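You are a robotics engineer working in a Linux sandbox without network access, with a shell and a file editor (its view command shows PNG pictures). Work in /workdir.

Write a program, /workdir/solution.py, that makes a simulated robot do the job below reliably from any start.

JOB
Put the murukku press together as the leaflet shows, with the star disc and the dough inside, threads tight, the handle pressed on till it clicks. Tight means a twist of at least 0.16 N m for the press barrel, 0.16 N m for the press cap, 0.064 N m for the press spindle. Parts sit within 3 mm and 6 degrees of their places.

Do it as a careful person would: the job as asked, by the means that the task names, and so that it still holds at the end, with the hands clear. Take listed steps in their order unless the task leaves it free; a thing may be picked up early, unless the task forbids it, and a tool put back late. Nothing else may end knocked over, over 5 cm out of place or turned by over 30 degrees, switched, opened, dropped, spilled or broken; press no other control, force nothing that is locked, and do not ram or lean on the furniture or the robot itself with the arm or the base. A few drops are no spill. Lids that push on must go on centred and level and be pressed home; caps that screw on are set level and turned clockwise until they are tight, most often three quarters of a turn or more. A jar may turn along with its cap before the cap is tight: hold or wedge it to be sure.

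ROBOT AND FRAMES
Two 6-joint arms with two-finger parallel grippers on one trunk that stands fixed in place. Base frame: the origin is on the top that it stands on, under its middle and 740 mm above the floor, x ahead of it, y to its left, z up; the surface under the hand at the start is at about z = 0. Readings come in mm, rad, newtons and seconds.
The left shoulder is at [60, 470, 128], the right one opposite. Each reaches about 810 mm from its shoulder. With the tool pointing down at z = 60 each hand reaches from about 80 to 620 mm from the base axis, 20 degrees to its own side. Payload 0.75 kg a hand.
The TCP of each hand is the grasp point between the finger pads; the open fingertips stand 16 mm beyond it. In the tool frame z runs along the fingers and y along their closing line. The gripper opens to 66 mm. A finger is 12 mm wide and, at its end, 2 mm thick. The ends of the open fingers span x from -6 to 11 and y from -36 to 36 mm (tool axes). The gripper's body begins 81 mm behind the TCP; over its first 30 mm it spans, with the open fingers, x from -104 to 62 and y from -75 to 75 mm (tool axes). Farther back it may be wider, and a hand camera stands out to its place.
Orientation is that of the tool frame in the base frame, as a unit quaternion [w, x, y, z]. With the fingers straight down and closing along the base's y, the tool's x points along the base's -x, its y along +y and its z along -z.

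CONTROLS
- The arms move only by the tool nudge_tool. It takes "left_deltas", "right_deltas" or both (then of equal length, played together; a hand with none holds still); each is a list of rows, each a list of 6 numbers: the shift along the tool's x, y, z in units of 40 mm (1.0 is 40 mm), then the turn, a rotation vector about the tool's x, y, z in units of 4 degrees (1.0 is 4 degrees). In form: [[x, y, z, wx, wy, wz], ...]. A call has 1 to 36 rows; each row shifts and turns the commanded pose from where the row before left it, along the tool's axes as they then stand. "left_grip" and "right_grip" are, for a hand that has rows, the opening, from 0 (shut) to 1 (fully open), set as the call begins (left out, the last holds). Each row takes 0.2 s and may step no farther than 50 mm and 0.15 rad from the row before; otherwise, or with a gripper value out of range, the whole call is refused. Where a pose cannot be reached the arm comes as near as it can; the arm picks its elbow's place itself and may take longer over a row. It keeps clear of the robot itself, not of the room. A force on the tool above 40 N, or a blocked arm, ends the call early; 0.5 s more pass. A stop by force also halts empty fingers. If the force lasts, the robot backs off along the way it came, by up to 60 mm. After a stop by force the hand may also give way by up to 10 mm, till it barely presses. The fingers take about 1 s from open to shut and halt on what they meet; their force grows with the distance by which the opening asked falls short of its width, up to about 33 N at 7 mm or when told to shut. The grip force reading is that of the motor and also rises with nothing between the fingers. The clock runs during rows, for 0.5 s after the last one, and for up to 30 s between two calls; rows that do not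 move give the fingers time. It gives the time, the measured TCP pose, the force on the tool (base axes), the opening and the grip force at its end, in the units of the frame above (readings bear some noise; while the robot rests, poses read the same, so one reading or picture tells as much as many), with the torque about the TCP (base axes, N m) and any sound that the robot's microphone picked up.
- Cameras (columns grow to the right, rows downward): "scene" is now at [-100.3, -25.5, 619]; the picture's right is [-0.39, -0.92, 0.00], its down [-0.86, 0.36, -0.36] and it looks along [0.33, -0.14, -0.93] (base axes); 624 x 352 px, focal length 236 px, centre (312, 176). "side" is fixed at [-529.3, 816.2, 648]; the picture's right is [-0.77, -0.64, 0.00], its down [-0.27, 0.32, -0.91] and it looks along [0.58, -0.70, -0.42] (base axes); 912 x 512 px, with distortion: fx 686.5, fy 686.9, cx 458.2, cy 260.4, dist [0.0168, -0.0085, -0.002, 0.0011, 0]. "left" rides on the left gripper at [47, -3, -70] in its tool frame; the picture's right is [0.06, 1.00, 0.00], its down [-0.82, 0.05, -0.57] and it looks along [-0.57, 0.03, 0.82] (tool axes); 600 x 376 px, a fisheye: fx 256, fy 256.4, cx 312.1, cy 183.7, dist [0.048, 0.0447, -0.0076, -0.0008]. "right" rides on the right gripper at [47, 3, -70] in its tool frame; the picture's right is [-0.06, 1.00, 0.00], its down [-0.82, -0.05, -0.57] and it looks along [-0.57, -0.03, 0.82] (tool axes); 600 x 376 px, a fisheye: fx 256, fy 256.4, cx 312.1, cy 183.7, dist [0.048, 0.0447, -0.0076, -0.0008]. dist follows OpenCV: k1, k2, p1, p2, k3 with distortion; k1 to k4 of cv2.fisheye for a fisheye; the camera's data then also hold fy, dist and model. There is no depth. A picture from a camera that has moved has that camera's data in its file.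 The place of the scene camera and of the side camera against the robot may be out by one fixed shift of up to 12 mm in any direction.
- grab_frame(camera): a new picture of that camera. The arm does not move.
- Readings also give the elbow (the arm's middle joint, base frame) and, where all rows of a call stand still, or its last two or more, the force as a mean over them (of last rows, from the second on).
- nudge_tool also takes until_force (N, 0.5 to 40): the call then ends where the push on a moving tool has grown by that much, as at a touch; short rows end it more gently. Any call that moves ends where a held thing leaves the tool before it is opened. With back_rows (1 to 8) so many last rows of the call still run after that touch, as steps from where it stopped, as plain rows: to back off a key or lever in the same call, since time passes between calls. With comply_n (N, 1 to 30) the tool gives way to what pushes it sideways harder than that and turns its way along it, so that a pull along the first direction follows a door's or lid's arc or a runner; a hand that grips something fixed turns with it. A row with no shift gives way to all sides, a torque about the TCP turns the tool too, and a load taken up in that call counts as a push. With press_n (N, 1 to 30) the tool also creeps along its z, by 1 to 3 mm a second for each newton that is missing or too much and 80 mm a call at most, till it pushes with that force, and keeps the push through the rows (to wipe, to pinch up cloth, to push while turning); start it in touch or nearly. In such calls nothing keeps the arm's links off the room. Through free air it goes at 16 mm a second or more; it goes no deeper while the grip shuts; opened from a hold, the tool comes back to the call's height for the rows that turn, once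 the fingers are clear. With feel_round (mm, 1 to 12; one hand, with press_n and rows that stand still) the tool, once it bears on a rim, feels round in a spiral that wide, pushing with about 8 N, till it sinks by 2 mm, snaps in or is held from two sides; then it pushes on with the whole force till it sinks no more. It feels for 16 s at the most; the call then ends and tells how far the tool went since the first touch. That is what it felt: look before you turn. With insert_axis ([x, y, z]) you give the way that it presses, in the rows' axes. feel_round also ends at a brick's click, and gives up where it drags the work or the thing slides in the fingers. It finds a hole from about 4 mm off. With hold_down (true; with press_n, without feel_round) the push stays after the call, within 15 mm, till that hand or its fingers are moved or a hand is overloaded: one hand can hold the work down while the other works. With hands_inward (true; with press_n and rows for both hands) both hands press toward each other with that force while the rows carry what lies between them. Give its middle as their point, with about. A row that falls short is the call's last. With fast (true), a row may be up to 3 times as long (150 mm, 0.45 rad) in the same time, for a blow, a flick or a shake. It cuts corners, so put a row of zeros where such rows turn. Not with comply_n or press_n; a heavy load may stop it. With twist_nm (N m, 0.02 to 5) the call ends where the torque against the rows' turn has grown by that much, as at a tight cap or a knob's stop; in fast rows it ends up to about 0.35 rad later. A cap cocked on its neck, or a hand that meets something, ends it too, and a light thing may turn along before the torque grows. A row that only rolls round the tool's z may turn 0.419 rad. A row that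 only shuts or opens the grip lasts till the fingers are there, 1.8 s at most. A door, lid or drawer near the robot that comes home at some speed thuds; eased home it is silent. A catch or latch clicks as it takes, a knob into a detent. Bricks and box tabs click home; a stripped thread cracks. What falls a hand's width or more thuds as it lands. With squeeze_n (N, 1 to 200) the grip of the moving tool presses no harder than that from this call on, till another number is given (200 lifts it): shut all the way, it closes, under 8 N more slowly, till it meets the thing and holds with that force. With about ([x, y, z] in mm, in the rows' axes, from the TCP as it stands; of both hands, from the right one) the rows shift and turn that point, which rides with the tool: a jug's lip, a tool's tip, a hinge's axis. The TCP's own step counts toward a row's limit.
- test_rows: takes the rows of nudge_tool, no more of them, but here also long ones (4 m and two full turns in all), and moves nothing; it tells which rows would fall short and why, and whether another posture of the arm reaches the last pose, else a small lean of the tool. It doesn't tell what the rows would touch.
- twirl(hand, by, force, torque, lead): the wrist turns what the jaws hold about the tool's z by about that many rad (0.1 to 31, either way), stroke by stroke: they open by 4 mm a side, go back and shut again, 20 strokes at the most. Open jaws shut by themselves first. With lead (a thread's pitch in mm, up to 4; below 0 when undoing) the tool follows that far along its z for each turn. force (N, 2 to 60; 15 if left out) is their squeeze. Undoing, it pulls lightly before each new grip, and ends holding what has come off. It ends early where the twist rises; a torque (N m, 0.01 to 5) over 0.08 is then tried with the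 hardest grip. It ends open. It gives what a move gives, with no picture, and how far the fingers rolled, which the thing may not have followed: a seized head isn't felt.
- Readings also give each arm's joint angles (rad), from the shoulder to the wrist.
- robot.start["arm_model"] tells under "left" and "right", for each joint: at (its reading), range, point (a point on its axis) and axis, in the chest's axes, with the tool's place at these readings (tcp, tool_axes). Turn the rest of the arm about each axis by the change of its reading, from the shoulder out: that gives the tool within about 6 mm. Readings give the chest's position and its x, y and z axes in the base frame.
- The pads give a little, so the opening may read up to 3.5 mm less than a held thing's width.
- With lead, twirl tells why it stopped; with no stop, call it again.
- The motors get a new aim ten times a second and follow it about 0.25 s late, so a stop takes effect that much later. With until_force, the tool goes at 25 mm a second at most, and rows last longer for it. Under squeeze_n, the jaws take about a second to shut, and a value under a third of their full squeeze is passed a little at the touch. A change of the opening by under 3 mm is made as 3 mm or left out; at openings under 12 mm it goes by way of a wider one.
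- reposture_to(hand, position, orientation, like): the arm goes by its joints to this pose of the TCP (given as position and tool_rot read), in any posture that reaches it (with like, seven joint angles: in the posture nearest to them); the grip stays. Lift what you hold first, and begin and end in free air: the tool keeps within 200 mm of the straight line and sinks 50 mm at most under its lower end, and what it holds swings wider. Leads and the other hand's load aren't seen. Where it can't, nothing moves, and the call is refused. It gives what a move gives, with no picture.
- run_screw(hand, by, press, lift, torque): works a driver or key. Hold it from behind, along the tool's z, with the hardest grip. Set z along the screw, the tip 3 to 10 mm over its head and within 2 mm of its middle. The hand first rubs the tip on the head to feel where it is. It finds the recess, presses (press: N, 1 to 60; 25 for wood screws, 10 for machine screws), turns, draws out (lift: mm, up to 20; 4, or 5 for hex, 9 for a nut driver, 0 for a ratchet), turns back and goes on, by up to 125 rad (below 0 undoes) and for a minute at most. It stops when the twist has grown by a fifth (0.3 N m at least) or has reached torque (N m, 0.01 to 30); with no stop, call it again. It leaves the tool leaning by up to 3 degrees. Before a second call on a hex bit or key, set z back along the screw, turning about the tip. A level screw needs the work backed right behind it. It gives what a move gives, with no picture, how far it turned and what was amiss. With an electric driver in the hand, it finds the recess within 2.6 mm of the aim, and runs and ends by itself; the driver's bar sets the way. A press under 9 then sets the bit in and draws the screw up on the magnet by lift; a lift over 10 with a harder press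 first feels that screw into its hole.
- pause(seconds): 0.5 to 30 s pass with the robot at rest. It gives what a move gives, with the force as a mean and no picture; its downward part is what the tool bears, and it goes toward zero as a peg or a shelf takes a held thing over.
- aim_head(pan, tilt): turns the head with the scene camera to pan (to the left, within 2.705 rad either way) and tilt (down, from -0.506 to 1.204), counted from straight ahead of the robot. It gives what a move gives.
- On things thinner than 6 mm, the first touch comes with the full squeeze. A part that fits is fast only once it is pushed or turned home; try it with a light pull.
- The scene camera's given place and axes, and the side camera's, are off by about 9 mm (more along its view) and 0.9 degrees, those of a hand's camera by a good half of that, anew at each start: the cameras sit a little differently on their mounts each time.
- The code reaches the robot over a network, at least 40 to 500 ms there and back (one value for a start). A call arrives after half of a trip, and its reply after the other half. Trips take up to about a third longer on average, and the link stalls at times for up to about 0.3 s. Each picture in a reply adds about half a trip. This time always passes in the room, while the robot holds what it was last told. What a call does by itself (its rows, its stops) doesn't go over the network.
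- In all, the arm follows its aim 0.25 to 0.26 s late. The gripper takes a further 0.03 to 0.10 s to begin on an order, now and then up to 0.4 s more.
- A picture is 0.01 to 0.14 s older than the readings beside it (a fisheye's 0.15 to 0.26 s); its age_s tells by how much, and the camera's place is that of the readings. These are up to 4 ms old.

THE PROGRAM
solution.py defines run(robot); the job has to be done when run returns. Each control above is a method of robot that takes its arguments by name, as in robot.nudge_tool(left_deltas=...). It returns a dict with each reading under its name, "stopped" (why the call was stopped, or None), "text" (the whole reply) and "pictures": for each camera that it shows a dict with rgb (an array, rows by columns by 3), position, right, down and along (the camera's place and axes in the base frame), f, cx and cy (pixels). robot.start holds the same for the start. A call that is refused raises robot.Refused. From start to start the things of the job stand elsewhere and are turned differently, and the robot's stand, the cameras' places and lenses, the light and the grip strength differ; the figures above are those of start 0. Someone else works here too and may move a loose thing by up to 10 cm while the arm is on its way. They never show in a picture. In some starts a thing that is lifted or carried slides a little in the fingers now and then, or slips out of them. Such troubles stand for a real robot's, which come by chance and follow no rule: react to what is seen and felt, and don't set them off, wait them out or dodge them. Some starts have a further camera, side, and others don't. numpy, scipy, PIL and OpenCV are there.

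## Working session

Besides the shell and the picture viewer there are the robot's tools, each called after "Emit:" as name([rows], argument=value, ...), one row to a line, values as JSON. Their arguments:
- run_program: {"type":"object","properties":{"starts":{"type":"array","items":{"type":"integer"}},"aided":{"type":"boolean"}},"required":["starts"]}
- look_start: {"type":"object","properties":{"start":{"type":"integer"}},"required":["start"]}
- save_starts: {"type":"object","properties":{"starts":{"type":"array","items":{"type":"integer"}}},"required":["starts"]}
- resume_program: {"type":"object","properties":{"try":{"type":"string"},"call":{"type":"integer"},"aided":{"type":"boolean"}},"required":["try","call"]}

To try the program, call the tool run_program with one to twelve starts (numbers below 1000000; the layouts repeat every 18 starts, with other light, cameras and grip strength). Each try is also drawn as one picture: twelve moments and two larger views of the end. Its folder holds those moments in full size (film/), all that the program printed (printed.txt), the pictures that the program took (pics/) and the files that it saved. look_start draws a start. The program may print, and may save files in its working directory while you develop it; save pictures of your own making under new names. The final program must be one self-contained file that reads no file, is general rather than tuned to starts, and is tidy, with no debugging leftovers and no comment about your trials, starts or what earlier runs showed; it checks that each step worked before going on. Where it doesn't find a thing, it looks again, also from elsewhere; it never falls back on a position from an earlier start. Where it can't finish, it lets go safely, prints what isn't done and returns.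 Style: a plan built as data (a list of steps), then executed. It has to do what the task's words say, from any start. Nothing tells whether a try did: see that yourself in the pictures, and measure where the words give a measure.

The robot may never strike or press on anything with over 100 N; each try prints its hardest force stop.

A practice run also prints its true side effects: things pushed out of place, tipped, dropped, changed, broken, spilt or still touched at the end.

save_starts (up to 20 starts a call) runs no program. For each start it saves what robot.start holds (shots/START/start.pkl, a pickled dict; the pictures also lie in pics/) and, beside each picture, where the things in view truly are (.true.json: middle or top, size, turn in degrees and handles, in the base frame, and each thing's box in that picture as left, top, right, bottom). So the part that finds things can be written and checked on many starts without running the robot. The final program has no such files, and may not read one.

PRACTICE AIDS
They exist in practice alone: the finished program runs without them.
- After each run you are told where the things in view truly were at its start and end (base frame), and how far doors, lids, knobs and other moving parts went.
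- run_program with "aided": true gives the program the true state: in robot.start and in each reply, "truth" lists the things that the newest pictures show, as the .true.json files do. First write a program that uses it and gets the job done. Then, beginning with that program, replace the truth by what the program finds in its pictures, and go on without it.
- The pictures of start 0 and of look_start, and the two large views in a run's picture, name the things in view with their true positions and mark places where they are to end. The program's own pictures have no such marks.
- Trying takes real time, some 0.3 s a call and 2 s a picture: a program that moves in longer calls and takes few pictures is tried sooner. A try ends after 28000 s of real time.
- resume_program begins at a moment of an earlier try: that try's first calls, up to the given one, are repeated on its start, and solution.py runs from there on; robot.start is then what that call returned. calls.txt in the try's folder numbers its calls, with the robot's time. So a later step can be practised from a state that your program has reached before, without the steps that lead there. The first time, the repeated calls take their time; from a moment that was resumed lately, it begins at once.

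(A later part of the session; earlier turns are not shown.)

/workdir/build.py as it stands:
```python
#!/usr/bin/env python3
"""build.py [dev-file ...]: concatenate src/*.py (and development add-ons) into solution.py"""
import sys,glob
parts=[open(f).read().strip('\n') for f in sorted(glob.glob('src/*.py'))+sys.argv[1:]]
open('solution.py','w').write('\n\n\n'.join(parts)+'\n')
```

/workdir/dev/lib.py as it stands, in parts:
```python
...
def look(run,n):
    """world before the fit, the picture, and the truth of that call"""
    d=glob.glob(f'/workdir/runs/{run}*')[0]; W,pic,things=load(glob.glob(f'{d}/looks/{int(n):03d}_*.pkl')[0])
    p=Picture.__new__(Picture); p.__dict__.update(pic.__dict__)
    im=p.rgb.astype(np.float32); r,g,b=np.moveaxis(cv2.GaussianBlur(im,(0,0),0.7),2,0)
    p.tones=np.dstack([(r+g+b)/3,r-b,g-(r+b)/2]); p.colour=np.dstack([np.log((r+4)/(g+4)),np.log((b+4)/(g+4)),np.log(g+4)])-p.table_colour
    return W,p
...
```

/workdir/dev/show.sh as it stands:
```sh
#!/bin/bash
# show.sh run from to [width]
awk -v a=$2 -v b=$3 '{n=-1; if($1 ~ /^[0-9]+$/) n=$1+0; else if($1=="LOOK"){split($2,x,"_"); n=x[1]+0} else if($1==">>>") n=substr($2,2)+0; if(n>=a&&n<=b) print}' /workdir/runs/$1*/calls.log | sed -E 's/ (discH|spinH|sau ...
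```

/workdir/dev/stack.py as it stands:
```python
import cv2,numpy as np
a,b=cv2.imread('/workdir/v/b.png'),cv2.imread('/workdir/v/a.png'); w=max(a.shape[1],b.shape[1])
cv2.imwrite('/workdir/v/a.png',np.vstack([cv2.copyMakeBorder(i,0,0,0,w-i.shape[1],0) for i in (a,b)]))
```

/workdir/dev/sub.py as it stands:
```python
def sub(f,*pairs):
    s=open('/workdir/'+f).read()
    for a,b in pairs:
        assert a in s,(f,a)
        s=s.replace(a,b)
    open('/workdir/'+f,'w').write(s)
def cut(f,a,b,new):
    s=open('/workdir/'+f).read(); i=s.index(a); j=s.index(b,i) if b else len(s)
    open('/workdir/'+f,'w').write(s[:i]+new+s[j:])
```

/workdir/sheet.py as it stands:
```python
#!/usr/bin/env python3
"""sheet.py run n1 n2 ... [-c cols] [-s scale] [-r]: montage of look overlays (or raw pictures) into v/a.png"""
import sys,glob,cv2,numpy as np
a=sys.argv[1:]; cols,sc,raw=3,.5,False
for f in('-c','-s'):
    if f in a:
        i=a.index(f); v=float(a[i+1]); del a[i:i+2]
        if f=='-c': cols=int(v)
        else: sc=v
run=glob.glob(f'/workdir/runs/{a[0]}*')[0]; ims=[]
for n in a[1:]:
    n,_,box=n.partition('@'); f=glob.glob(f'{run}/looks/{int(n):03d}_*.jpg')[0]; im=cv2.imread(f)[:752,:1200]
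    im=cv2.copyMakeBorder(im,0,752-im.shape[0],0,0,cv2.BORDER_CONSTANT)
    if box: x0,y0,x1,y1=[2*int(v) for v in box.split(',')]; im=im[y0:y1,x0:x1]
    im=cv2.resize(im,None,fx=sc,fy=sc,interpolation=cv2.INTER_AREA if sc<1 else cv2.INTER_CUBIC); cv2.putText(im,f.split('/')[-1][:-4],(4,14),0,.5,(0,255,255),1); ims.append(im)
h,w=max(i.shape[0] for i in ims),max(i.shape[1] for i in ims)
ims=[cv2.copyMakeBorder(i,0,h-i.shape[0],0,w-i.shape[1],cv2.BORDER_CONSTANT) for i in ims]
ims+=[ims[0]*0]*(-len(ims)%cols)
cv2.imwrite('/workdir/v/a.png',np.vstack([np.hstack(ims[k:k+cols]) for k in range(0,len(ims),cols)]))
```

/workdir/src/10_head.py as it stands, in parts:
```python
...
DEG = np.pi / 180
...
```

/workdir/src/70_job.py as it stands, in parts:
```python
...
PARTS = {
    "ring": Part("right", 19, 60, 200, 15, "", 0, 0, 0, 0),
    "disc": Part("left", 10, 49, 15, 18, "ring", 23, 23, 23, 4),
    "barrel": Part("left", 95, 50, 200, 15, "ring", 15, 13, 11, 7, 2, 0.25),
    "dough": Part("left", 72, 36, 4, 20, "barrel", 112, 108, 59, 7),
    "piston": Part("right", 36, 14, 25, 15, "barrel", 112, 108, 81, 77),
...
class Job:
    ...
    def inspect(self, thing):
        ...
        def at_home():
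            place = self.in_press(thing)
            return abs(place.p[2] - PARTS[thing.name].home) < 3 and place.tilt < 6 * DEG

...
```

View /workdir/v/a.png

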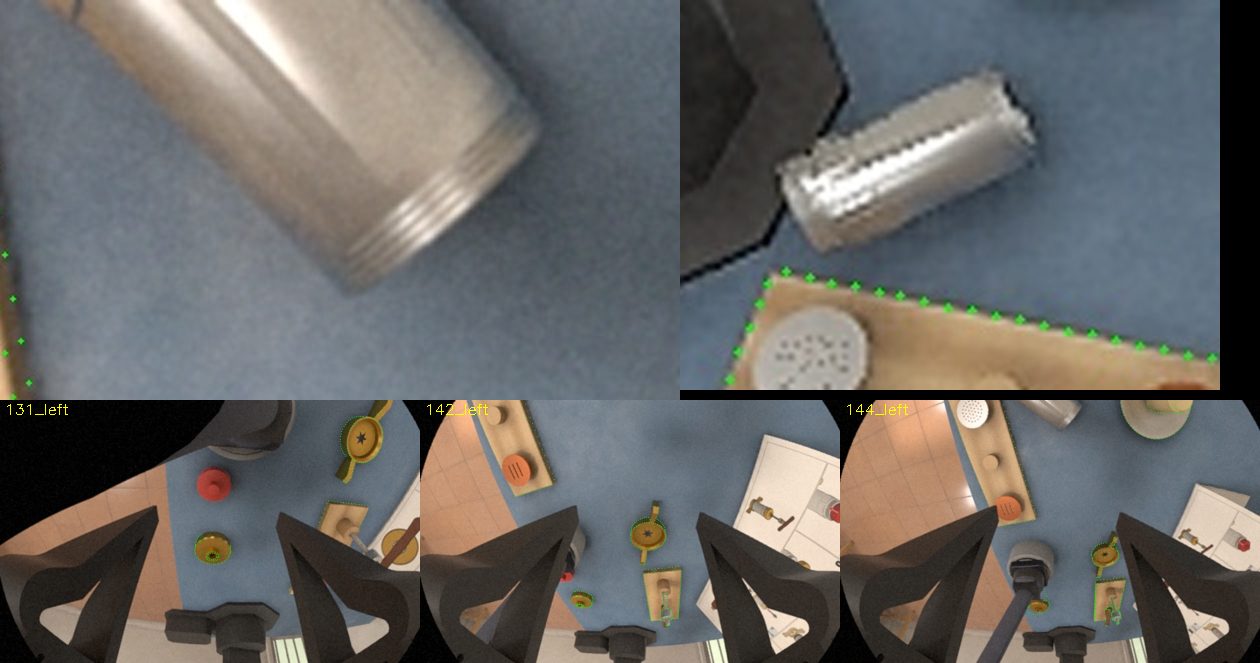

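```bash
cd /workdir && python3 - <<'E'
exec(open('dev/sub.py').read())
sub('src/70_job.py',("return abs(place.p[2] - PARTS[thing.name].home) < 3 and place.tilt < 6 * DEG","return abs(place.p[2] - PARTS[thing.name].home) < (7 if thing.name in (\"dough\", \"piston\") else 3)"))
E
./build.py dev/hook.py
```

```text
(no output)
```

Emit:
run_program(starts=[1,3,4,6,7,8,9,10], aided=true)

```text
start 1: the program ran to its end; ended at 651 s after 349 calls; force stops 0; side effects: none; picture: runs/026_start1/film.png
truly, at the start (base frame, mm): press foot ring middle [113.0, -11.0, 12.0], turned -106.0 degrees; star disc middle [30.0, 237.0, 28.0], turned -95.0 degrees; roll of dough middle [325.0, 175.0, 40.0], turned -81.0 degrees; press piston middle [40.0, -187.0, 16.0], turned -79.0 degrees; press barrel middle [223.0, 17.0, 53.0], turned -96.0 degrees; press cap middle [67.0, -269.0, 13.0], turned -88.0 degrees; press spindle middle [159.0, -195.0, 63.0], turned -78.0 degrees; press handle middle [183.0, -308.0, 28.0], turned -78.0 degrees; murukku press leaflet middle [416.0, -160.0, 133.0], turned -96.0 degrees; steel saucer middle [325.0, 175.0, 6.0], turned -81.0 degrees; spindle holder middle [175.0, -268.0, 19.0], turned -78.0 degrees; ribbon disc middle [23.0, 154.0, 28.0], turned -95.0 degrees; disc holder middle [30.0, 237.0, 13.0], turned -95.0 degrees; fine-hole disc middle [37.0, 319.0, 28.0], turned -95.0 degrees
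truly, at the end (base frame, mm): press foot ring middle [108.0, -21.0, 12.0], turned -119.0 degrees; star disc middle [108.0, -22.0, 6.0], turned 31.0 degrees; roll of dough middle [107.0, -18.0, 42.0], turned -123.0 degrees; press piston middle [108.0, -22.0, 93.0], turned -80.0 degrees; press barrel middle [108.0, -21.0, 60.0], turned -125.0 degrees; press cap middle [77.0, -127.0, 13.0], turned 103.0 degrees; press spindle middle [159.0, -195.0, 63.0], turned -78.0 degrees; press handle middle [183.0, -308.0, 28.0], turned -78.0 degrees; spindle holder middle [175.0, -268.0, 19.0], turned -78.0 degrees; fine-hole disc middle [37.0, 319.0, 28.0], turned -95.0 degrees; disc holder middle [30.0, 237.0, 13.0], turned -95.0 degrees; ribbon disc middle [23.0, 154.0, 28.0], turned -95.0 degrees; steel saucer middle [325.0, 175.0, 6.0], turned -81.0 degrees; murukku press leaflet middle [416.0, -160.0, 133.0], turned -96.0 degrees
@232 set the cap onto the barrel: the cap slipped out of the right hand
@267 set the cap onto the barrel: the cap did not go in
@285 set the cap onto the barrel: the cap did not go in
@302 set the cap onto the barrel: the cap did not go in
@319 set the cap onto the barrel: the cap did not go in
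@334 set the cap onto the barrel: the cap did not go in
@349 Not done: set the cap onto the barrel; tighten the cap; set the spindle into the cap; tighten the sp

start 3: the program ran to its end; ended at 1046 s after 472 calls; force stops 0; side effects: none; picture: runs/026_start3/film.png
truly, at the start (base frame, mm): press foot ring middle [128.0, -50.0, 12.0], turned -119.0 degrees; star disc middle [-23.0, 195.0, 28.0], turned -93.0 degrees; roll of dough middle [250.0, 226.0, 40.0], turned -81.0 degrees; press piston middle [14.0, -170.0, 16.0], turned -53.0 degrees; press barrel middle [246.0, 67.0, 53.0], turned -115.0 degrees; press cap middle [65.0, -296.0, 13.0], turned -79.0 degrees; press spindle middle [203.0, -189.0, 63.0], turned -65.0 degrees; press handle middle [251.0, -293.0, 28.0], turned -65.0 degrees; steel saucer middle [250.0, 226.0, 6.0], turned -81.0 degrees; murukku press leaflet middle [461.0, -68.0, 133.0], turned -97.0 degrees; spindle holder middle [234.0, -257.0, 19.0], turned -65.0 degrees; ribbon disc middle [-28.0, 112.0, 28.0], turned -93.0 degrees
truly, at the end (base frame, mm): press foot ring middle [121.0, -24.0, 12.0], turned -140.0 degrees; star disc middle [122.0, -24.0, 6.0], turned -69.0 degrees; roll of dough middle [121.0, -23.0, 42.0], turned -160.0 degrees; press piston middle [121.0, -23.0, 93.0], turned -86.0 degrees; press barrel middle [121.0, -24.0, 60.0], turned -151.0 degrees; press cap middle [121.0, -24.0, 115.0], turned 74.0 degrees; press spindle middle [121.0, -24.0, 160.0], turned 116.0 degrees; press handle middle [121.0, -24.0, 213.0], turned -139.0 degrees; spindle holder middle [234.0, -259.0, 19.0], turned -65.0 degrees; steel saucer middle [250.0, 226.0, 6.0], turned -81.0 degrees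; fine-hole disc middle [-18.0, 278.0, 28.0], turned -93.0 degrees; disc holder middle [-23.0, 195.0, 13.0], turned -93.0 degrees; ribbon disc middle [-28.0, 112.0, 28.0], turned -93.0 degrees; murukku press leaflet middle [461.0, -68.0, 133.0], turned -97.0 degrees
@472 The press is assembled.

start 4: the program ran to its end; ended at 1020 s after 490 calls; force stops 0; side effects: none; picture: runs/026_start4/film.png
truly, at the start (base frame, mm): press foot ring middle [185.0, -57.0, 12.0], turned -95.0 degrees; star disc middle [34.0, 225.0, 28.0], turned -70.0 degrees; roll of dough middle [221.0, 305.0, 40.0], turned -75.0 degrees; press piston middle [54.0, -99.0, 16.0], turned -81.0 degrees; press barrel middle [202.0, 116.0, 53.0], turned -99.0 degrees; press cap middle [-37.0, -284.0, 13.0], turned -77.0 degrees; press spindle middle [248.0, -217.0, 63.0], turned -119.0 degrees; press handle middle [192.0, -317.0, 28.0], turned -119.0 degrees; murukku press leaflet middle [447.0, 79.0, 133.0], turned -81.0 degrees; steel saucer middle [221.0, 305.0, 6.0], turned -75.0 degrees; spindle holder middle [211.0, -282.0, 19.0], turned -119.0 degrees; ribbon disc middle [63.0, 148.0, 28.0], turned -70.0 degrees; disc holder middle [34.0, 225.0, 13.0], turned -70.0 degrees; fine-hole disc middle [5.0, 303.0, 28.0], turned -70.0 degrees
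truly, at the end (base frame, mm): press foot ring middle [138.0, -26.0, 12.0], turned -137.0 degrees; star disc middle [139.0, -25.0, 6.0], turned -96.0 degrees; roll of dough middle [140.0, -27.0, 42.0], turned -159.0 degrees; press piston middle [137.0, -27.0, 93.0], turned -113.0 degrees; press barrel middle [138.0, -26.0, 60.0], turned -152.0 degrees; press cap middle [138.0, -26.0, 115.0], turned 38.0 degrees; press spindle middle [138.0, -26.0, 160.0], turned 75.0 degrees; press handle middle [138.0, -26.0, 213.0], turned -137.0 degrees; spindle holder middle [211.0, -283.0, 19.0], turned -119.0 degrees; steel saucer middle [221.0, 305.0, 6.0], turned -75.0 degrees; ribbon disc middle [63.0, 148.0, 28.0], turned -70.0 degrees; fine-hole disc middle [5.0, 303.0, 28.0], turned -70.0 degrees; disc holder middle [34.0, 225.0, 13.0], turned -70.0 degrees; murukku press leaflet middle [447.0, 79.0, 133.0], turned -81.0 degrees
@26 stand the ring where both hands reach it: the ring slipped out of the right hand
@490 The press is assembled.

start 6: the program ran to its end; ended at 661 s after 309 calls; force stops 0; side effects: none; picture: runs/026_start6/film.png
truly, at the start (base frame, mm): press foot ring middle [104.0, 12.0, 12.0], turned -81.0 degrees; star disc middle [20.0, 223.0, 28.0], turned -85.0 degrees; roll of dough middle [177.0, 268.0, 40.0], turned -89.0 degrees; press piston middle [67.0, -160.0, 16.0], turned -66.0 degrees; press barrel middle [131.0, 130.0, 53.0], turned -103.0 degrees; press cap middle [-29.0, -282.0, 13.0], turned -60.0 degrees; press spindle middle [203.0, -135.0, 63.0], turned -88.0 degrees; press handle middle [207.0, -250.0, 28.0], turned -88.0 degrees; murukku press leaflet middle [366.0, 98.0, 133.0], turned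 -91.0 degrees; spindle holder middle [205.0, -210.0, 19.0], turned -88.0 degrees; ribbon disc middle [27.0, 141.0, 28.0], turned -85.0 degrees; steel saucer middle [177.0, 268.0, 6.0], turned -89.0 degrees; disc holder middle [20.0, 223.0, 13.0], turned -85.0 degrees; fine-hole disc middle [14.0, 306.0, 28.0], turned -85.0 degrees
truly, at the end (base frame, mm): press foot ring middle [85.0, 48.0, 12.0], turned -119.0 degrees; star disc middle [86.0, 48.0, 6.0], turned 23.0 degrees; roll of dough middle [84.0, 50.0, 42.0], turned -122.0 degrees; press piston middle [85.0, 49.0, 93.0], turned -68.0 degrees; press barrel middle [85.0, 48.0, 60.0], turned -156.0 degrees; press cap middle [-92.0, -353.0, 13.0], turned -49.0 degrees; press spindle middle [203.0, -135.0, 63.0], turned -88.0 degrees; press handle middle [207.0, -250.0, 28.0], turned -88.0 degrees; steel saucer middle [177.0, 268.0, 6.0], turned -89.0 degrees; spindle holder middle [205.0, -210.0, 19.0], turned -88.0 degrees; fine-hole disc middle [14.0, 306.0, 28.0], turned -85.0 degrees; disc holder middle [20.0, 223.0, 13.0], turned -85.0 degrees; ribbon disc middle [27.0, 141.0, 28.0], turned -85.0 degrees; murukku press leaflet middle [366.0, 98.0, 133.0], turned -91.0 degrees
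@136 tighten the barrel: the barrel slipped out of the right hand
@147 tighten the barrel: the ring is not where it was
@257 set the cap onto the barrel: the cap is not where it was
@267 set the cap onto the barrel: the right arm fell short
@277 set the cap onto the barrel: the right arm fell short
@287 set the cap onto the barrel: the right arm fell short
@297 set the cap onto the barrel: the right arm fell short
@307 set the cap onto the barrel: the right arm fell short
@309 Not done: set the cap onto the barrel; tighten the cap; set the spindle into the cap; tighten the sp

start 7: the program ran to its end; ended at 1119 s after 510 calls; force stops 0; side effects: none; picture: runs/026_start7/film.png
truly, at the start (base frame, mm): press foot ring middle [111.0, -32.0, 12.0], turned -115.0 degrees; star disc middle [-32.0, 216.0, 28.0], turned -100.0 degrees; roll of dough middle [272.0, 318.0, 40.0], turned -103.0 degrees; press piston middle [-9.0, -157.0, 16.0], turned -120.0 degrees; press barrel middle [80.0, 126.0, 53.0], turned -85.0 degrees; press cap middle [-4.0, -250.0, 13.0], turned -113.0 degrees; press spindle middle [123.0, -159.0, 63.0], turned -98.0 degrees; press handle middle [108.0, -273.0, 28.0], turned -98.0 degrees; murukku press leaflet middle [304.0, -102.0, 133.0], turned -90.0 degrees; steel saucer middle [272.0, 318.0, 6.0], turned -103.0 degrees; spindle holder middle [113.0, -233.0, 19.0], turned -98.0 degrees; ribbon disc middle [-46.0, 134.0, 28.0], turned -100.0 degrees
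truly, at the end (base frame, mm): press foot ring middle [131.0, 2.0, 12.0], turned 52.0 degrees; star disc middle [130.0, 2.0, 6.0], turned -109.0 degrees; roll of dough middle [132.0, 0.0, 42.0], turned -162.0 degrees; press piston middle [131.0, 2.0, 93.0], turned -151.0 degrees; press barrel middle [131.0, 2.0, 60.0], turned -107.0 degrees; press cap middle [131.0, 2.0, 115.0], turned 20.0 degrees; press spindle middle [131.0, 2.0, 160.0], turned 66.0 degrees; press handle middle [131.0, 2.0, 213.0], turned 52.0 degrees; murukku press leaflet middle [283.0, -149.0, 133.0], turned -86.0 degrees; spindle holder middle [113.0, -234.0, 19.0], turned -98.0 degrees; steel saucer middle [272.0, 318.0, 6.0], turned -103.0 degrees; fine-hole disc middle [-17.0, 297.0, 28.0], turned -100.0 degrees; disc holder middle [-32.0, 216.0, 13.0], turned -100.0 degrees; ribbon disc middle [-46.0, 134.0, 28.0], turned -100.0 degrees
@16 stand the ring where both hands reach it: the ring is not where it was
@124 set the barrel into the ring: the barrel did not go in
@510 The press is assembled.

start 8: the program ran to its end; ended at 922 s after 424 calls; force stops 0; side effects: none; picture: runs/026_start8/film.png
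truly, at the start (base frame, mm): press foot ring middle [114.0, -23.0, 12.0], turned -101.0 degrees; star disc middle [22.0, 217.0, 28.0], turned -117.0 degrees; roll of dough middle [225.0, 286.0, 40.0], turned -75.0 degrees; press piston middle [-17.0, -161.0, 16.0], turned -96.0 degrees; press barrel middle [229.0, 112.0, 53.0], turned -91.0 degrees; press cap middle [-8.0, -288.0, 13.0], turned -62.0 degrees; press spindle middle [259.0, -150.0, 63.0], turned -96.0 degrees; press handle middle [248.0, -265.0, 28.0], turned -96.0 degrees; murukku press leaflet middle [465.0, -6.0, 133.0], turned -102.0 degrees; spindle holder middle [252.0, -225.0, 19.0], turned -96.0 degrees; steel saucer middle [225.0, 286.0, 6.0], turned -75.0 degrees; fine-hole disc middle [59.0, 292.0, 28.0], turned -117.0 degrees; disc holder middle [22.0, 217.0, 13.0], turned -117.0 degrees; ribbon disc middle [-15.0, 143.0, 28.0], turned -117.0 degrees
truly, at the end (base frame, mm): press foot ring middle [111.0, -18.0, 12.0], turned -118.0 degrees; star disc middle [112.0, -19.0, 6.0], turned -75.0 degrees; roll of dough middle [110.0, -20.0, 42.0], turned -131.0 degrees; press piston middle [111.0, -18.0, 93.0], turned -128.0 degrees; press barrel middle [111.0, -18.0, 60.0], turned -124.0 degrees; press cap middle [111.0, -18.0, 115.0], turned 65.0 degrees; press spindle middle [111.0, -18.0, 160.0], turned 90.0 degrees; press handle middle [111.0, -18.0, 213.0], turned -120.0 degrees; fine-hole disc middle [59.0, 292.0, 28.0], turned -117.0 degrees; steel saucer middle [225.0, 286.0, 6.0], turned -75.0 degrees; spindle holder middle [251.0, -226.0, 19.0], turned -96.0 degrees; disc holder middle [22.0, 217.0, 13.0], turned -117.0 degrees; ribbon disc middle [-15.0, 143.0, 28.0],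 turned -117.0 degrees; murukku press leaflet middle [465.0, -6.0, 133.0], turned -102.0 degrees
@424 The press is assembled.

start 9: the program ran to its end; ended at 160 s after 93 calls; force stops 0; side effects: none; picture: runs/026_start9/film.png
truly, at the start (base frame, mm): press foot ring middle [176.0, -45.0, 12.0], turned -98.0 degrees; star disc middle [68.0, 202.0, 28.0], turned -91.0 degrees; roll of dough middle [203.0, 308.0, 40.0], turned -87.0 degrees; press piston middle [-10.0, -218.0, 16.0], turned -92.0 degrees; press barrel middle [213.0, 99.0, 53.0], turned -108.0 degrees; press cap middle [39.0, -300.0, 13.0], turned -60.0 degrees; press spindle middle [211.0, -174.0, 63.0], turned -100.0 degrees; press handle middle [190.0, -287.0, 28.0], turned -100.0 degrees; murukku press leaflet middle [445.0, 36.0, 133.0], turned -79.0 degrees; spindle holder middle [197.0, -248.0, 19.0], turned -100.0 degrees; steel saucer middle [203.0, 308.0, 6.0], turned -87.0 degrees; ribbon disc middle [67.0, 119.0, 28.0], turned -91.0 degrees; disc holder middle [68.0, 202.0, 13.0], turned -91.0 degrees; fine-hole disc middle [69.0, 285.0, 28.0], turned -91.0 degrees
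truly, at the end (base frame, mm): press foot ring middle [167.0, -38.0, 12.0], turned -99.0 degrees; star disc middle [166.0, -38.0, 6.0], turned -75.0 degrees; roll of dough middle [203.0, 308.0, 40.0], turned -87.0 degrees; press piston middle [-10.0, -218.0, 16.0], turned -92.0 degrees; press barrel middle [213.0, 99.0, 53.0], turned -108.0 degrees; press cap middle [39.0, -300.0, 13.0], turned -60.0 degrees; press spindle middle [211.0, -174.0, 63.0], turned -100.0 degrees; press handle middle [190.0, -287.0, 28.0], turned -100.0 degrees; fine-hole disc middle [69.0, 285.0, 28.0], turned -91.0 degrees; spindle holder middle [197.0, -248.0, 19.0], turned -100.0 degrees; steel saucer middle [203.0, 308.0, 6.0], turned -87.0 degrees; disc holder middle [68.0, 202.0, 13.0], turned -91.0 degrees; ribbon disc middle [67.0, 119.0, 28.0], turned -91.0 degrees; murukku press leaflet middle [445.0, 36.0, 133.0], turned -79.0 degrees
@76 lay the star disc into the ring: the disc does not sit in its place
@79 lay the star disc into the ring: the disc does not sit in its place
@82 lay the star disc into the ring: the disc does not sit in its place
@85 lay the star disc into the ring: the disc does not sit in its place
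@88 lay the star disc into the ring: the disc does not sit in its place
@91 lay the star disc into the ring: the disc does not sit in its place
@93 Not done: lay the star disc into the ring; set the barrel into the ring; tighten the barrel; put the

start 10: the program ran to its end; ended at 1028 s after 500 calls; force stops 0; side effects: none; picture: runs/026_start10/film.png
truly, at the start (base frame, mm): press foot ring middle [188.0, 62.0, 12.0], turned -105.0 degrees; star disc middle [29.0, 210.0, 28.0], turned -81.0 degrees; roll of dough middle [323.0, 367.0, 40.0], turned -119.0 degrees; press piston middle [98.0, -90.0, 16.0], turned -120.0 degrees; press barrel middle [209.0, 195.0, 53.0], turned -83.0 degrees; press cap middle [-39.0, -184.0, 13.0], turned -93.0 degrees; press spindle middle [219.0, -72.0, 63.0], turned -102.0 degrees; press handle middle [196.0, -185.0, 28.0], turned -102.0 degrees; steel saucer middle [323.0, 367.0, 6.0], turned -119.0 degrees; fine-hole disc middle [16.0, 292.0, 28.0], turned -81.0 degrees; spindle holder middle [204.0, -146.0, 19.0], turned -102.0 degrees
truly, at the end (base frame, mm): press foot ring middle [119.0, 5.0, 12.0], turned -134.0 degrees; star disc middle [119.0, 5.0, 6.0], turned -82.0 degrees; roll of dough middle [120.0, 4.0, 42.0], turned 171.0 degrees; press piston middle [120.0, 4.0, 93.0], turned -147.0 degrees; press barrel middle [119.0, 5.0, 60.0], turned -127.0 degrees; press cap middle [119.0, 5.0, 115.0], turned 10.0 degrees; press spindle middle [119.0, 5.0, 160.0], turned 53.0 degrees; press handle middle [119.0, 5.0, 213.0], turned 46.0 degrees; fine-hole disc middle [16.0, 292.0, 28.0], turned -81.0 degrees; spindle holder middle [203.0, -148.0, 19.0], turned -102.0 degrees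; disc holder middle [29.0, 210.0, 13.0], turned -81.0 degrees; ribbon disc middle [42.0, 128.0, 28.0], turned -81.0 degrees; steel saucer middle [323.0, 367.0, 6.0], turned -119.0 degrees; murukku press leaflet middle [414.0, 23.0, 133.0], turned -96.0 degrees
@252 set the cap onto the barrel: the cap is not where it was
@269 set the cap onto the barrel: the cap slipped out of the right hand
@500 The press is assembled.
```

```bash
cd /workdir; dev/show.sh 026_start9 66 79 220 | grep -v "^[0-9]* {" ; echo; dev/show.sh 026_start6 126 148 210; echo; dev/show.sh 026_start6 256 268 330
```

```text
  L067_left d=0.4/0.1 disc:0.82[2.9,3.0,-1.3] ring:0.72[2.3,1.1,0.0]
>>> @67 bring disc est[-0.  -0.6 25.2] t0.4 y-67 turned=0.00 | disc@67 [166, -40] yaw-76 z26 t0 ring@67 [166, -38] yaw-99 z0 t0
  L074_left d=0.6/0.2 ring:0.85[2.5,2.6,0.1] hand:0.83[3.8,1.3,-0.3]
>>> @74 star 0.38
  L076_left d=1.3/0.4 ring:0.86[2.4,2.2,0.1] pist:0.98[3.1,0.1,-0.8]
>>> @76 star inf
>>> @76 lay the star disc into the ring: the disc does not sit in its place
  L077_scene d=0.2/0.0 cap:0.82[3.5,0.0,-0.2] hand:0.95[3.8,1.1,-0.3] pist:0.90[3.0,0.0,-0.8] spin:0.88[3.0,1.3,-0.5] doug:0.90[1.2,2.2,-0.2]
  L079_left d=0.2/0.2 ring:0.85[2.5,2.1,0.2] pist:0.98[3.0,-0.1,-0.9]
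>>> @79 star inf
>>> @79 lay the star disc into the ring: the disc does not sit in its place

  L126_right d=0.3/0.1 barr:0.76[-0.4,-1.1,0.1] cap:0.82[-1.7,-1.6,-0.2] pist:0.94[-1.4,-1.3,-1.0] ring:0.87[-0.3,-1.3,0.4]MOVED[0,2,0][0,0,-5]
127 {right: 5} t=301.1 p=[96.1,18.0,138.2] f=[-0.8,-3.5,-0.6] w=66.1 g=0.0 
128 {right: 13} t=304.6 p=[98.3,20.1,109.4] f=[-0.2,-3.4,-1.2] w=66.1 g=0.0 
129 {right: 6} t=306.6 p=[93.7,20.8,105.9] f=[0.0,1.0,1.3] w=66.1 g=0.1 
130 {right: 5} t=308.4 p=[96.2,17.8,105.3] f=[1.0,-0.2,-0.1] w=66.1 g=0.1 
131 {right: 1, right_grip: 0.0, sq: 200} t=310.3 p=[96.3,17.8,105.3] f=[0.8,0.6,0.4] w=49.6 g=29.7 
132 {right: 2} t=311.6 p=[96.3,17.8,105.3] f=[0.2,-0.2,-0.2] w=49.6 g=29.6 
>>> @132 grip_in_press barrel est[-0.1  0.1  7.2] t0.2 y124 turned=11.57 | barr@132 [104, 13] yaw-61 z8 t0 ring@132 [104, 13] yaw-86 z0 t0
133 {right: 5} t=313.4 p=[96.3,17.8,105.2] f=[1.5,-2.6,5.8] w=49.6 g=30.1 
134 {right: 3, twist_nm: 0.12} t=315.2 p=[96.4,17.7,105.1] f=[1.4,-2.5,4.6] w=49.6 g=29.3 
135 {right: 36, twist_nm: 0.25} t=327.3 p=[90.3,18.6,103.8] f=[-1.3,-0.4,3.6] w=48.7 g=27.0 
136 {right: 36, twist_nm: 0.25} t=334.0 p=[91.1,16.5,101.1] f=[0.3,0.3,1.5] w=6.2 g=0.1 stopped in row 31 (right hand): the held thing left the tool; the commanded pose is now the measured one
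>>> @136 tighten the barrel: the barrel slipped out of the right hand
137 {right: 1, right_grip: 1.0, sq: 200} t=335.8 p=[91.6,16.1,101.3] f=[0.0,-0.4,0.0] w=66.1 g=0.1 
138 {right: 2} t=337.1 p=[91.6,16.1,101.3] f=[-0.6,-0.5,0.3] w=66.1 g=0.1 
139 {left: 8} t=339.6 p=[140.7,98.4,57.3] f=[1.3,-1.4,-2.0] w=0.3 g=0.1 
140 {right: 4} t=341.2 p=[91.2,17.6,123.4] f=[1.0,-0.2,-2.6] w=66.1 g=0.0 
141 {right: 4} t=342.9 p=[91.3,17.6,144.6] f=[-0.6,-0.4,-1.4] w=66.1 g=0.0 
142 {right: 4} t=344.5 p=[91.3,18.1,168.2] f=[-0.3,-0.1,-2.3] w=66.1 g=0.0 
  L143_scene d=0.1/0.0 cap:0.73[-1.8,-1.6,-0.2] pist:0.87[-1.4,-1.3,-1.0] hand:0.94[-1.8,-1.9,-0.3] doug:0.90[1.6,-1.6,-0.2] MISS ring(m0.48,c0.3)
>>> @143 set_on barrel est[ 0.  0. 11.] t0.2 y-25 turned=13.10 | barr@143 [86, 47] yaw-151 z7 t0 ring@143 [86, 47] yaw-114 z0 t0
144 {left: 1, left_grip: 0.0, sq: 10} t=347.2 p=[141.2,98.8,57.2] f=[0.8,-2.6,-1.5] w=0.3 g=0.1 
145 {left: 2} t=348.5 p=[141.2,98.8,57.2] f=[0.8,-1.7,-1.8] w=0.3 g=0.0 
146 {left: 6} t=350.5 p=[135.9,100.9,58.2] f=[0.2,0.5,-0.3] w=0.3 g=0.1 
  L147_left d=0.0/0.1 ring:0.75[-0.5,-2.0,-0.0]MOVED[-18,33,0][0,0,-28]
>>> @147 tighten the barrel: the ring is not where it was
  L148_scene d=0.2/0.0 cap:0.73[-1.8,-1.7,-0.2] pist:0.87[-1.5,-1.4,-1.0] doug:0.93[1.6,-1.6,-0.2] hand:0.95[-1.8,-1.9,-0.3] ring:1.00[-0.3,-1.9,-0.0] barr:0.79[-1.0,-3.9,3.2]
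>>> @148 set_on barrel est[ 1.1  0.1 10.7] t1.0 y-25 turned=13.10 | barr@148 [86, 47] yaw-151 z7 t0 ring@148 [86, 47] yaw-114 z0 t0

256 {right: 9} t=574.9 p=[-42.3,-282.6,64.1] f=[-0.6,-0.1,0.3] w=66.1 g=0.0 
  L257_right d=0.3/0.1 cap:0.84[-7.1,1.1,-0.0]MOVED[-65,-69,0][0,0,0]
>>> @257 set the cap onto the barrel: the cap is not where it was
  L258_scene d=0.1/0.0 hand:0.93[-4.2,-3.1,-0.4] barr:0.79[0.4,-2.6,-0.9] spin:0.95[-2.9,-3.0,-0.4] ring:1.00[0.5,-2.7,0.1] cap:0.92[-6.9,0.7,-0.0]
  L259_scene d=0.0/0.0 hand:0.98[-4.3,-3.1,-0.4] barr:0.75[0.4,-2.4,-0.9] spin:0.95[-2.9,-3.0,-0.4] ring:1.00[0.6,-2.5,0.1] cap:0.92[-6.8,0.4,0.0]
260 {right: 1, right_grip: 1.0, sq: 200} t=581.0 p=[-42.3,-282.5,64.1] f=[-0.4,-0.1,-1.3] w=66.1 g=0.0 
261 {right: 2} t=582.2 p=[-42.3,-282.5,64.1] f=[-0.6,0.5,0.8] w=66.1 g=0.0 
262 {right: 11} t=585.3 p=[-109.6,-358.3,150.7] f=[-0.8,-0.8,-0.8] w=66.1 g=0.0 
  L263_right d=1.3/0.1 cap:0.90[-6.3,0.7,-0.0]
264 {right: 9} t=588.7 p=[-108.9,-354.4,67.4] f=[0.1,-0.3,1.1] w=65.8 g=0.2 
  L265_right d=0.2/0.1 cap:0.86[-6.7,1.4,-0.0]
266 {right: 8} t=590.7 p=[-109.9,-353.6,65.1] f=[0.3,2.0,3.2] w=65.8 g=0.0 right hand out of reach, approached as far as the arm can: row 2 (row 2: the arm would meet the robot's body; short by 6.0 mm and 0.0 rad)
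267 repos {hand: right, position: [-109.9, -353.6, 65.1], orientation: [0.01, 0.96, -0.29, -0.03], like: [2.5, -0.38, 0.0, 2.53, 0.05, 0.94, -0.08]} t=591.7 p=[-109.9,-353.6,64.9] f=[-0.1,2.0,3.3] w=65.8 g=0.2 
>>> @267 set the cap onto the barrel: the right arm fell short
  L268_scene d=0.1/0.0 hand:0.97[-4.3,-3.0,-0.4] barr:0.75[0.5,-2.1,-0.9] spin:1.00[-2.9,-2.9,-0.4] ring:1.00[0.6,-2.2,0.0] cap:0.83[-6.3,0.9,0.0]
```

```bash
cd /workdir && ls runs/026_start9/looks/*.jpg | sed -n '/07[0-9]/p' | xargs -n1 basename | tr '\n' ' '; dev/show.sh 026_start1 229 268 230 | grep -v "^[0-9]* {right: [0-9]}"; echo; dev/show.sh 026_start7 114 126 200
```

```text
074_left.jpg 076_left.jpg 077_scene.jpg 079_left.jpg 229 {right: 14} t=451.7 p=[63.6,-274.5,77.8] f=[-0.5,-0.8,-2.0] w=57.8 g=32.8 
  L230_right d=0.8/0.1 cap:0.66[4.4,2.7,0.3] hand:0.99[5.0,3.1,-0.3] spin:0.90[4.9,2.7,-0.4] ring:0.93[2.8,1.5,0.5]
>>> @230 fetch cap est[-236.   -85.8   59.1] t0.3 y-61 turned=0.00 | cap@230 [67, -270] yaw-88 z59 t0 ring@230 [108, -21] yaw-119 z0 t0
  L231_scene d=0.1/0.0 barr:0.67[2.9,2.0,-0.3] ring:0.97[2.9,1.6,0.5] spin:0.92[4.9,2.6,-0.4] cap:0.84[4.5,2.6,0.3]
232 {right: 36} t=459.1 p=[85.9,-113.8,141.5] f=[-0.6,-1.9,-0.5] w=13.9 g=0.1 stopped in row 26 (right hand): the held thing left the tool; the commanded pose is now the measured one
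>>> @232 set the cap onto the barrel: the cap slipped out of the right hand
233 {right: 1, right_grip: 1.0, sq: 200} t=460.7 p=[85.9,-113.5,141.5] f=[-0.1,0.6,0.8] w=65.6 g=0.0 
  L235_scene d=5.0/0.1MOVED[2,5,0][0,0,0]MOVED[2,5,0][0,0,0] cap:0.65[9.4,5.3,1.7]MOVED[-4,-12,2][0,-1,0] barr:0.66[4.8,7.1,-0.3] ring:0.97[4.8,6.7,0.5]MOVED[2,5,0][0,0,0]
  L236_scene d=0.1/0.0 cap:0.68[9.1,5.4,2.8] barr:0.71[4.9,7.2,-0.3] ring:0.97[4.9,6.8,0.5]
237 {right: 1, right_grip: 1.0, sq: 200} t=465.7 p=[85.9,-113.5,141.5] f=[-0.6,0.5,-0.2] w=65.6 g=0.1 
239 {right: 36} t=474.6 p=[81.0,-121.5,149.0] f=[0.8,2.3,-0.3] w=65.6 g=0.1 
240 {right: 28} t=480.8 p=[78.1,-127.0,153.1] f=[0.7,0.5,-0.3] w=65.6 g=0.1 
  L241_right d=1.0/0.1 cap:0.65[7.9,6.1,10.2]MOVED[-2,1,7][1,3,0] spin:0.88[7.8,7.3,-0.4] hand:0.98[8.0,7.8,-0.3]
  L243_right d=1.0/0.1 cap:0.49[7.0,7.3,12.2] spin:0.87[7.8,7.3,-0.4] hand:0.98[8.1,7.8,-0.3]
  L245_right d=0.2/0.1 cap:0.47[7.0,7.2,12.1] MISS hand(m0.77,c1.0)!
  L247_right d=0.2/0.0 cap:0.42[6.9,7.3,12.1]
248 {right: 1, right_grip: 0.0, sq: 200} t=491.2 p=[77.1,-127.2,32.2] f=[0.4,-0.4,0.6] w=57.5 g=33.0 
250 {right: 14} t=495.6 p=[75.2,-131.4,89.3] f=[-0.7,-1.4,-2.8] w=57.5 g=32.2 
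  L251_right d=0.2/0.0 cap:0.43[6.3,7.6,12.4] hand:0.98[8.0,7.8,-0.3] spin:0.89[7.7,7.3,-0.4]
>>> @251 fetch cap est[-108.5  -25.2   68.6] t0.8 y62 turned=0.00 | cap@251 [77, -129] yaw164 z57 t179 ring@251 [108, -21] yaw-119 z0 t0
  L252_scene d=0.1/0.0 barr:0.70[5.7,6.8,-0.3] ring:0.97[5.7,6.5,0.5]
253 {right: 36} t=505.4 p=[84.0,-95.8,150.8] f=[-0.3,-2.8,-1.5] w=57.5 g=32.8 
254 {right: 36} t=513.2 p=[99.2,-47.5,154.6] f=[0.0,-0.3,-1.1] w=57.5 g=32.6 
  L256_right d=0.2/0.1 cap:0.43[6.1,8.2,12.8] barr:0.86[5.1,7.1,-0.3]
  L259_right d=0.4/0.0 cap:0.44[5.8,8.1,12.3] ring:0.93[5.2,6.8,0.5]
  L263_right d=0.5/0.0 cap:0.43[5.8,7.8,12.3] ring:0.87[5.1,6.6,0.5] spin:0.78[7.7,7.4,-0.4]
>>> @263 bring cap est[  0.6   0.8 114.9] t0.3 y29 turned=0.00 | cap@263 [107, -21] yaw131 z103 t180 ring@263 [108, -21] yaw-119 z0 t0
  L267_right d=0.2/0.0 cap:0.41[5.5,8.0,11.6] ring:0.95[5.1,6.6,0.5] spin:0.89[7.8,7.4,-0.4]
>>> @267 set the cap onto the barrel: the cap did not go in
  L232_right d=0.3/0.2 pist:0.74[0.3,1.1,-0.9]MOVED[0,0,5][0,0,0] barr:0.83[1.0,1.5,-0.1] spin:0.81[0.8,1.5,-0.7] ring:1.00[0.9,1.5,0.4]
>>> @236 bring piston est[ -0.2   0.  114.8] t0.4 y-75 turned=0.00 | pist@236 [125, 1] yaw-136 z116 t1 ring@236 [125, 1] yaw-121 z0 t0
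  L238_right d=0.4/0.1 pist:0.70[0.6,0.8,-0.8] barr:0.77[1.1,1.7,-0.1] spin:0.81[0.8,1.5,-0.7] ring:0.97[1.0,1.8,0.4]
241 {right: 1, right_grip: 0.33, sq: 200} t=482.6 p=[126.1,-4.2,125.1] f=[-0.2,-0.1,0.7] w=22.6 g=0.1 
243 {right: 12} t=486.6 p=[126.1,-5.3,179.8] f=[-0.7,0.8,0.0] w=22.6 g=0.1 
  L245_right d=0.5/0.1 pist:0.57[0.7,0.4,2.7] barr:0.68[1.2,-0.0,-0.2] MISS ring(m0.35,c0.4)
>>> @245 inspect piston est[-1.3 -0.5 79.8] t2.5 y-74 turned=0.00 | pist@245 [125, 0] yaw-134 z77 t0 ring@245 [125, 1] yaw-121 z0 t0
>>> @245 STEP set the cap onto the barrel t=488.6 cpu=50
  L246_scene d=0.2/0.0 cap:0.75[0.8,0.8,-0.3] hand:1.00[1.3,1.8,-0.4] barr:0.71[1.7,0.6,-0.2] ring:0.90[1.7,0.6,0.4]
247 {right: 1, right_grip: 1.0, sq: 200} t=493.1 p=[129.3,24.7,162.9] f=[1.1,2.3,1.1] w=65.9 g=0.1 
249 {right: 24} t=499.7 p=[-40.7,-188.1,150.6] f=[-0.6,0.3,-0.2] w=65.9 g=0.0 
  L250_right d=0.5/0.2 cap:0.83[0.5,0.8,-0.3]
  L252_right d=0.3/0.1 cap:0.91[1.4,0.9,0.0]MOVED[-5,-59,0][0,0,0]
>>> @252 set the cap onto the barrel: the cap is not where it was
  L253_scene d=0.1/0.0 hand:0.98[1.0,1.8,-0.4] barr:0.70[1.4,0.7,-0.1] spin:0.96[0.6,1.4,-0.7] ring:0.91[1.3,0.7,0.4]
  L254_scene d=0.1/0.0 hand:0.98[1.0,1.7,-0.4] barr:0.71[1.3,0.7,-0.1] spin:0.96[0.6,1.4,-0.7] ring:0.91[1.3,0.7,0.4]
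255 {right: 1, right_grip: 1.0, sq: 200} t=507.4 p=[-36.3,-183.0,67.8] f=[0.9,-1.4,0.2] w=65.9 g=0.0 
257 {right: 10} t=511.1 p=[-43.4,-245.1,148.8] f=[-0.8,0.9,0.2] w=65.9 g=0.1 
  L258_right d=0.5/0.2 cap:0.85[1.1,0.8,-0.0]
  L260_right d=0.1/0.0 cap:0.78[0.4,1.3,-0.0]
  L263_right d=0.6/0.0 cap:0.76[0.9,0.8,0.0]
  L266_right d=0.6/0.1 cap:0.77[1.1,0.7,0.0]
267 {right: 1, right_grip: 0.0, sq: 200} t=524.8 p=[-42.4,-246.1,19.0] f=[-0.6,1.0,0.0] w=57.9 g=32.0 

114 {left: 5} t=225.5 p=[144.0,-2.4,114.1] f=[-0.4,0.9,-1.7] w=49.3 g=28.8 
115 {left: 5} t=227.2 p=[144.9,-3.1,114.3] f=[-0.3,1.4,-3.2] w=49.3 g=29.0 
116 {left: 5} t=228.9 p=[144.7,-4.9,114.2] f=[-0.5,-0.7,-3.1] w=49.3 g=28.6 
117 {left: 5} t=230.7 p=[144.6,-2.9,114.0] f=[-0.3,1.1,-2.8] w=49.3 g=28.7 
118 {left: 5} t=232.4 p=[144.5,-4.3,114.1] f=[1.0,-1.6,-1.6] w=49.3 g=28.7 
119 {left: 5} t=234.1 p=[144.1,-2.2,114.1] f=[-0.7,2.2,-1.5] w=49.3 g=28.6 
120 {left: 5} t=236.0 p=[144.1,-3.2,114.0] f=[-0.2,2.0,-3.2] w=49.3 g=28.6 
>>> @120 bring barrel est[-0.6 -0.2 17. ] t0.2 y105 turned=0.00 | barr@120 [147, -3] yaw-70 z17 t1 ring@120 [147, 0] yaw89 z0 t0
121 {left: 4} t=237.5 p=[144.3,-5.1,112.7] f=[-0.2,0.3,8.6] w=49.3 g=28.9 
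122 {left: 5} t=239.2 p=[144.4,-5.6,112.7] f=[0.3,-0.8,1.9] w=49.3 g=28.8 
123 {left: 5} t=240.9 p=[144.3,-5.6,112.7] f=[-1.0,2.2,4.5] w=49.3 g=28.5 
  L124_left d=0.2/0.0 barr:0.73[-4.8,1.1,-0.6] spin:0.89[-4.4,-0.6,-0.7] ring:0.82[-3.4,-2.4,0.3]
>>> @124 set the barrel into the ring: the barrel did not go in
125 {left: 4} t=243.1 p=[143.8,-5.8,129.4] f=[0.8,-1.0,-3.4] w=49.3 g=28.5 
  L126_scene d=0.1/0.0 cap:0.79[-4.8,-1.8,-0.5] hand:0.95[-4.3,-1.0,-0.3] pist:0.93[-4.6,-1.7,-1.0] spin:0.84[-4.4,-0.6,-0.7] ring:0.88[-3.4,-2.0,0.3]
>>> @126 fetch barrel est[ 3.1 -0.9 32.3] t0.4 y104 turned=0.00 | barr@126 [147, -6] yaw-70 z33 t0 ring@126 [147, 0] yaw89 z0 t0
```

```bash
cd /workdir && sed -i 's#/workdir/runs/$1\*/calls.log#$(ls -d /workdir/runs/$1* | head -1)/calls.log#' dev/show.sh && sed -i "s#glob.glob(f'/workdir/runs/{a\[0\]}\*')\[0\]#sorted(glob.glob(f'/workdir/runs/{a[0]}*'))[0]#" sheet.py && sed -i "s#glob.glob(f'/workdir/runs/{run}\*')\[0\]#sorted(glob.glob(f'/workdir/runs/{run}*'))[0]#g" dev/lib.py && python3 sheet.py 026_start9 74@200,20,420,220 76@200,20,420,220 -c 2 -s .9 && cp v/a.png v/b.png && python3 sheet.py 026_start7 107@150,0,470,220 110@150,0,470,220 124@150,0,470,220 -c 3 -s .7 2>/dev/null || (dev/show.sh 026_start7 100 114 200); python3 dev/stack.py; grep -E "^13[3-6] " runs/026_start6/calls.log | cut -c1-150
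```

```text
100 {left: 14} t=203.0 p=[150.1,-24.5,134.6] f=[0.9,2.3,-1.9] w=49.3 g=28.6 
  L101_left d=0.5/0.2 barr:0.58[-3.8,1.2,0.4] spin:0.85[-4.3,-0.6,-0.7] ring:0.77[-3.9,-1.6,0.3]
102 {left: 8} t=206.0 p=[144.1,-4.3,121.2] f=[0.2,-2.8,-1.4] w=49.3 g=28.7 
103 {left: 5} t=207.8 p=[143.2,-0.4,122.8] f=[0.1,0.6,-3.5] w=49.3 g=29.2 
104 {left: 5} t=209.6 p=[144.1,-2.3,123.2] f=[-0.8,0.1,-2.5] w=49.3 g=29.0 
  L105_left d=0.2/0.1 barr:0.70[-4.8,0.7,-0.1] spin:0.83[-4.3,-0.6,-0.7] ring:0.83[-3.7,-2.1,0.3]
106 {left: 7} t=212.3 p=[144.4,-4.0,119.1] f=[0.5,2.0,-2.0] w=49.3 g=28.9 
107 {left: 6} t=214.3 p=[144.0,-2.3,116.5] f=[-1.3,2.5,-2.7] w=49.3 g=29.0 
108 {left: 5} t=216.1 p=[144.0,-3.9,116.6] f=[0.5,0.8,-2.0] w=49.3 g=29.1 
109 {left: 5} t=217.8 p=[143.7,-2.3,116.8] f=[-0.3,1.9,-2.7] w=49.3 g=28.6 
110 {left: 5} t=219.4 p=[144.8,-4.3,116.7] f=[0.4,0.0,-1.7] w=49.3 g=28.9 
111 {left: 5} t=221.2 p=[144.3,-2.6,116.7] f=[0.0,-0.1,-3.3] w=49.3 g=28.9 
  L112_left d=0.1/0.0 barr:0.72[-4.6,0.7,0.5] spin:0.89[-4.3,-0.6,-0.7] ring:0.81[-3.6,-2.3,0.3]
113 {left: 5} t=223.7 p=[143.7,-4.4,113.9] f=[-0.3,-0.4,-2.4] w=49.3 g=28.1 
114 {left: 5} t=225.5 p=[144.0,-2.4,114.1] f=[-0.4,0.9,-1.7] w=49.3 g=28.8 
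133 nudge {right: 5} t=313.4 p=[96.3,17.8,105.2] f=[1.5,-2.6,5.8] t=[0.12,0.2,0.01] w=49.6 g=30.1 
134 nudge {right: 3, twist_nm: 0.12} t=315.2 p=[96.4,17.7,105.1] f=[1.4,-2.5,4.6] t=[0.06,0.22,0.07] w=49.6 g=29.3 
135 nudge {right: 36, twist_nm: 0.25} t=327.3 p=[90.3,18.6,103.8] f=[-1.3,-0.4,3.6] t=[0.0,0.03,0.36] w=48.7 g=27.0 
136 nudge {right: 36, twist_nm: 0.25} t=334.0 p=[91.1,16.5,101.1] f=[0.3,0.3,1.5] t=[0.0,-0.06,0.07] w=6.2 g=0.1 stopped in row 31 (right hand): the h
```

```bash
cd /workdir && python3 sheet.py 026_start7 101@130,0,490,240 105@130,0,490,240 112@130,0,490,240 -c 3 -s .65; python3 dev/stack.py; grep -hE "twist_nm: 0.25" runs/02[56]*/calls.log | sed -E 's/nudge //; s/p=\[[^]]*\]//; s/; the commanded.*//' | cut -c1-190 | head -40
```

```text
170 {right: 36, twist_nm: 0.25} t=355.6  f=[-0.7,-0.6,3.0] t=[-0.35,0.03,-0.11] w=48.7 g=33.2 stopped in row 29 (right hand): the torque grew by the amount asked
329 {right: 36, twist_nm: 0.25} t=685.3  f=[-1.0,-0.6,0.9] t=[-0.32,-0.02,-0.13] w=58.3 g=32.7 stopped in row 29 (right hand): the torque grew by the amount asked
166 {right: 36, twist_nm: 0.25} t=342.6  f=[-1.0,0.1,1.9] t=[-0.3,-0.13,-0.09] w=48.7 g=31.5 stopped in row 32 (right hand): the torque grew by the amount asked
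132 {right: 36, twist_nm: 0.25} t=312.7  f=[0.7,-1.4,0.7] t=[0.33,-0.1,-0.05] w=48.7 g=32.2 stopped in row 32 (right hand): the torque grew by the amount asked
291 {right: 36, twist_nm: 0.25} t=668.0  f=[-0.3,-1.3,0.7] t=[0.09,-0.07,-0.04] w=58.2 g=32.4 stopped in row 34 (right hand): the torque grew by the amount asked
132 {right: 36, twist_nm: 0.25} t=283.4  f=[-1.9,0.0,2.8] t=[-0.24,-0.08,-0.08] w=48.6 g=32.6 stopped in row 29 (right hand): the torque grew by the amount asked
161 {right: 36, twist_nm: 0.25} t=339.4  f=[-0.6,0.5,0.1] t=[-0.21,0.02,-0.09] w=48.6 g=30.0 stopped in row 30 (right hand): the torque grew by the amount asked
343 {right: 36, twist_nm: 0.25} t=693.5  f=[-1.2,0.3,1.0] t=[-0.29,0.01,-0.13] w=58.4 g=31.7 stopped in row 26 (right hand): the torque grew by the amount asked
164 {right: 36, twist_nm: 0.25} t=358.3  f=[-1.3,-0.1,0.9] t=[-0.2,-0.01,-0.06] w=49.0 g=32.0 stopped in row 28 (right hand): the torque grew by the amount asked
316 {right: 36, twist_nm: 0.25} t=686.9  f=[-1.4,-1.2,1.3] t=[-0.15,0.02,-0.1] w=58.3 g=32.6 stopped in row 27 (right hand): the torque grew by the amount asked
181 {right: 36, twist_nm: 0.25} t=365.1  f=[-0.7,-0.2,2.7] t=[-0.32,0.06,-0.12] w=48.8 g=33.2 stopped in row 31 (right hand): the torque grew by the amount asked
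338 {right: 36, twist_nm: 0.25} t=686.5  f=[-0.8,-0.1,4.0] t=[-0.15,0.06,-0.19] w=58.0 g=32.6 stopped in row 31 (right hand): the torque grew by the amount asked
135 {right: 36, twist_nm: 0.25} t=327.3  f=[-1.3,-0.4,3.6] t=[0.0,0.03,0.36] w=48.7 g=27.0 
136 {right: 36, twist_nm: 0.25} t=334.0  f=[0.3,0.3,1.5] t=[0.0,-0.06,0.07] w=6.2 g=0.1 stopped in row 31 (right hand): the held thing left the tool
166 {right: 36, twist_nm: 0.25} t=391.4  f=[-0.3,-0.1,1.0] t=[0.01,-0.07,-0.12] w=49.6 g=29.5 stopped in row 4 (right hand): the torque grew by the amount asked
203 {right: 36, twist_nm: 0.25} t=435.6  f=[-1.1,1.0,3.8] t=[-0.33,0.02,-0.13] w=48.7 g=28.5 stopped in row 34 (right hand): the torque grew by the amount asked
353 {right: 36, twist_nm: 0.25} t=762.8  f=[-1.9,-0.7,0.7] t=[-0.3,0.0,-0.14] w=58.0 g=28.3 stopped in row 27 (right hand): the torque grew by the amount asked
133 {right: 36, twist_nm: 0.25} t=293.1  f=[-0.3,0.6,1.9] t=[-0.15,-0.05,-0.07] w=49.4 g=32.6 stopped in row 28 (right hand): the torque grew by the amount asked
286 {right: 36, twist_nm: 0.25} t=610.0  f=[-0.4,0.7,1.3] t=[-0.1,-0.09,-0.14] w=58.2 g=33.0 stopped in row 27 (right hand): the torque grew by the amount asked
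```

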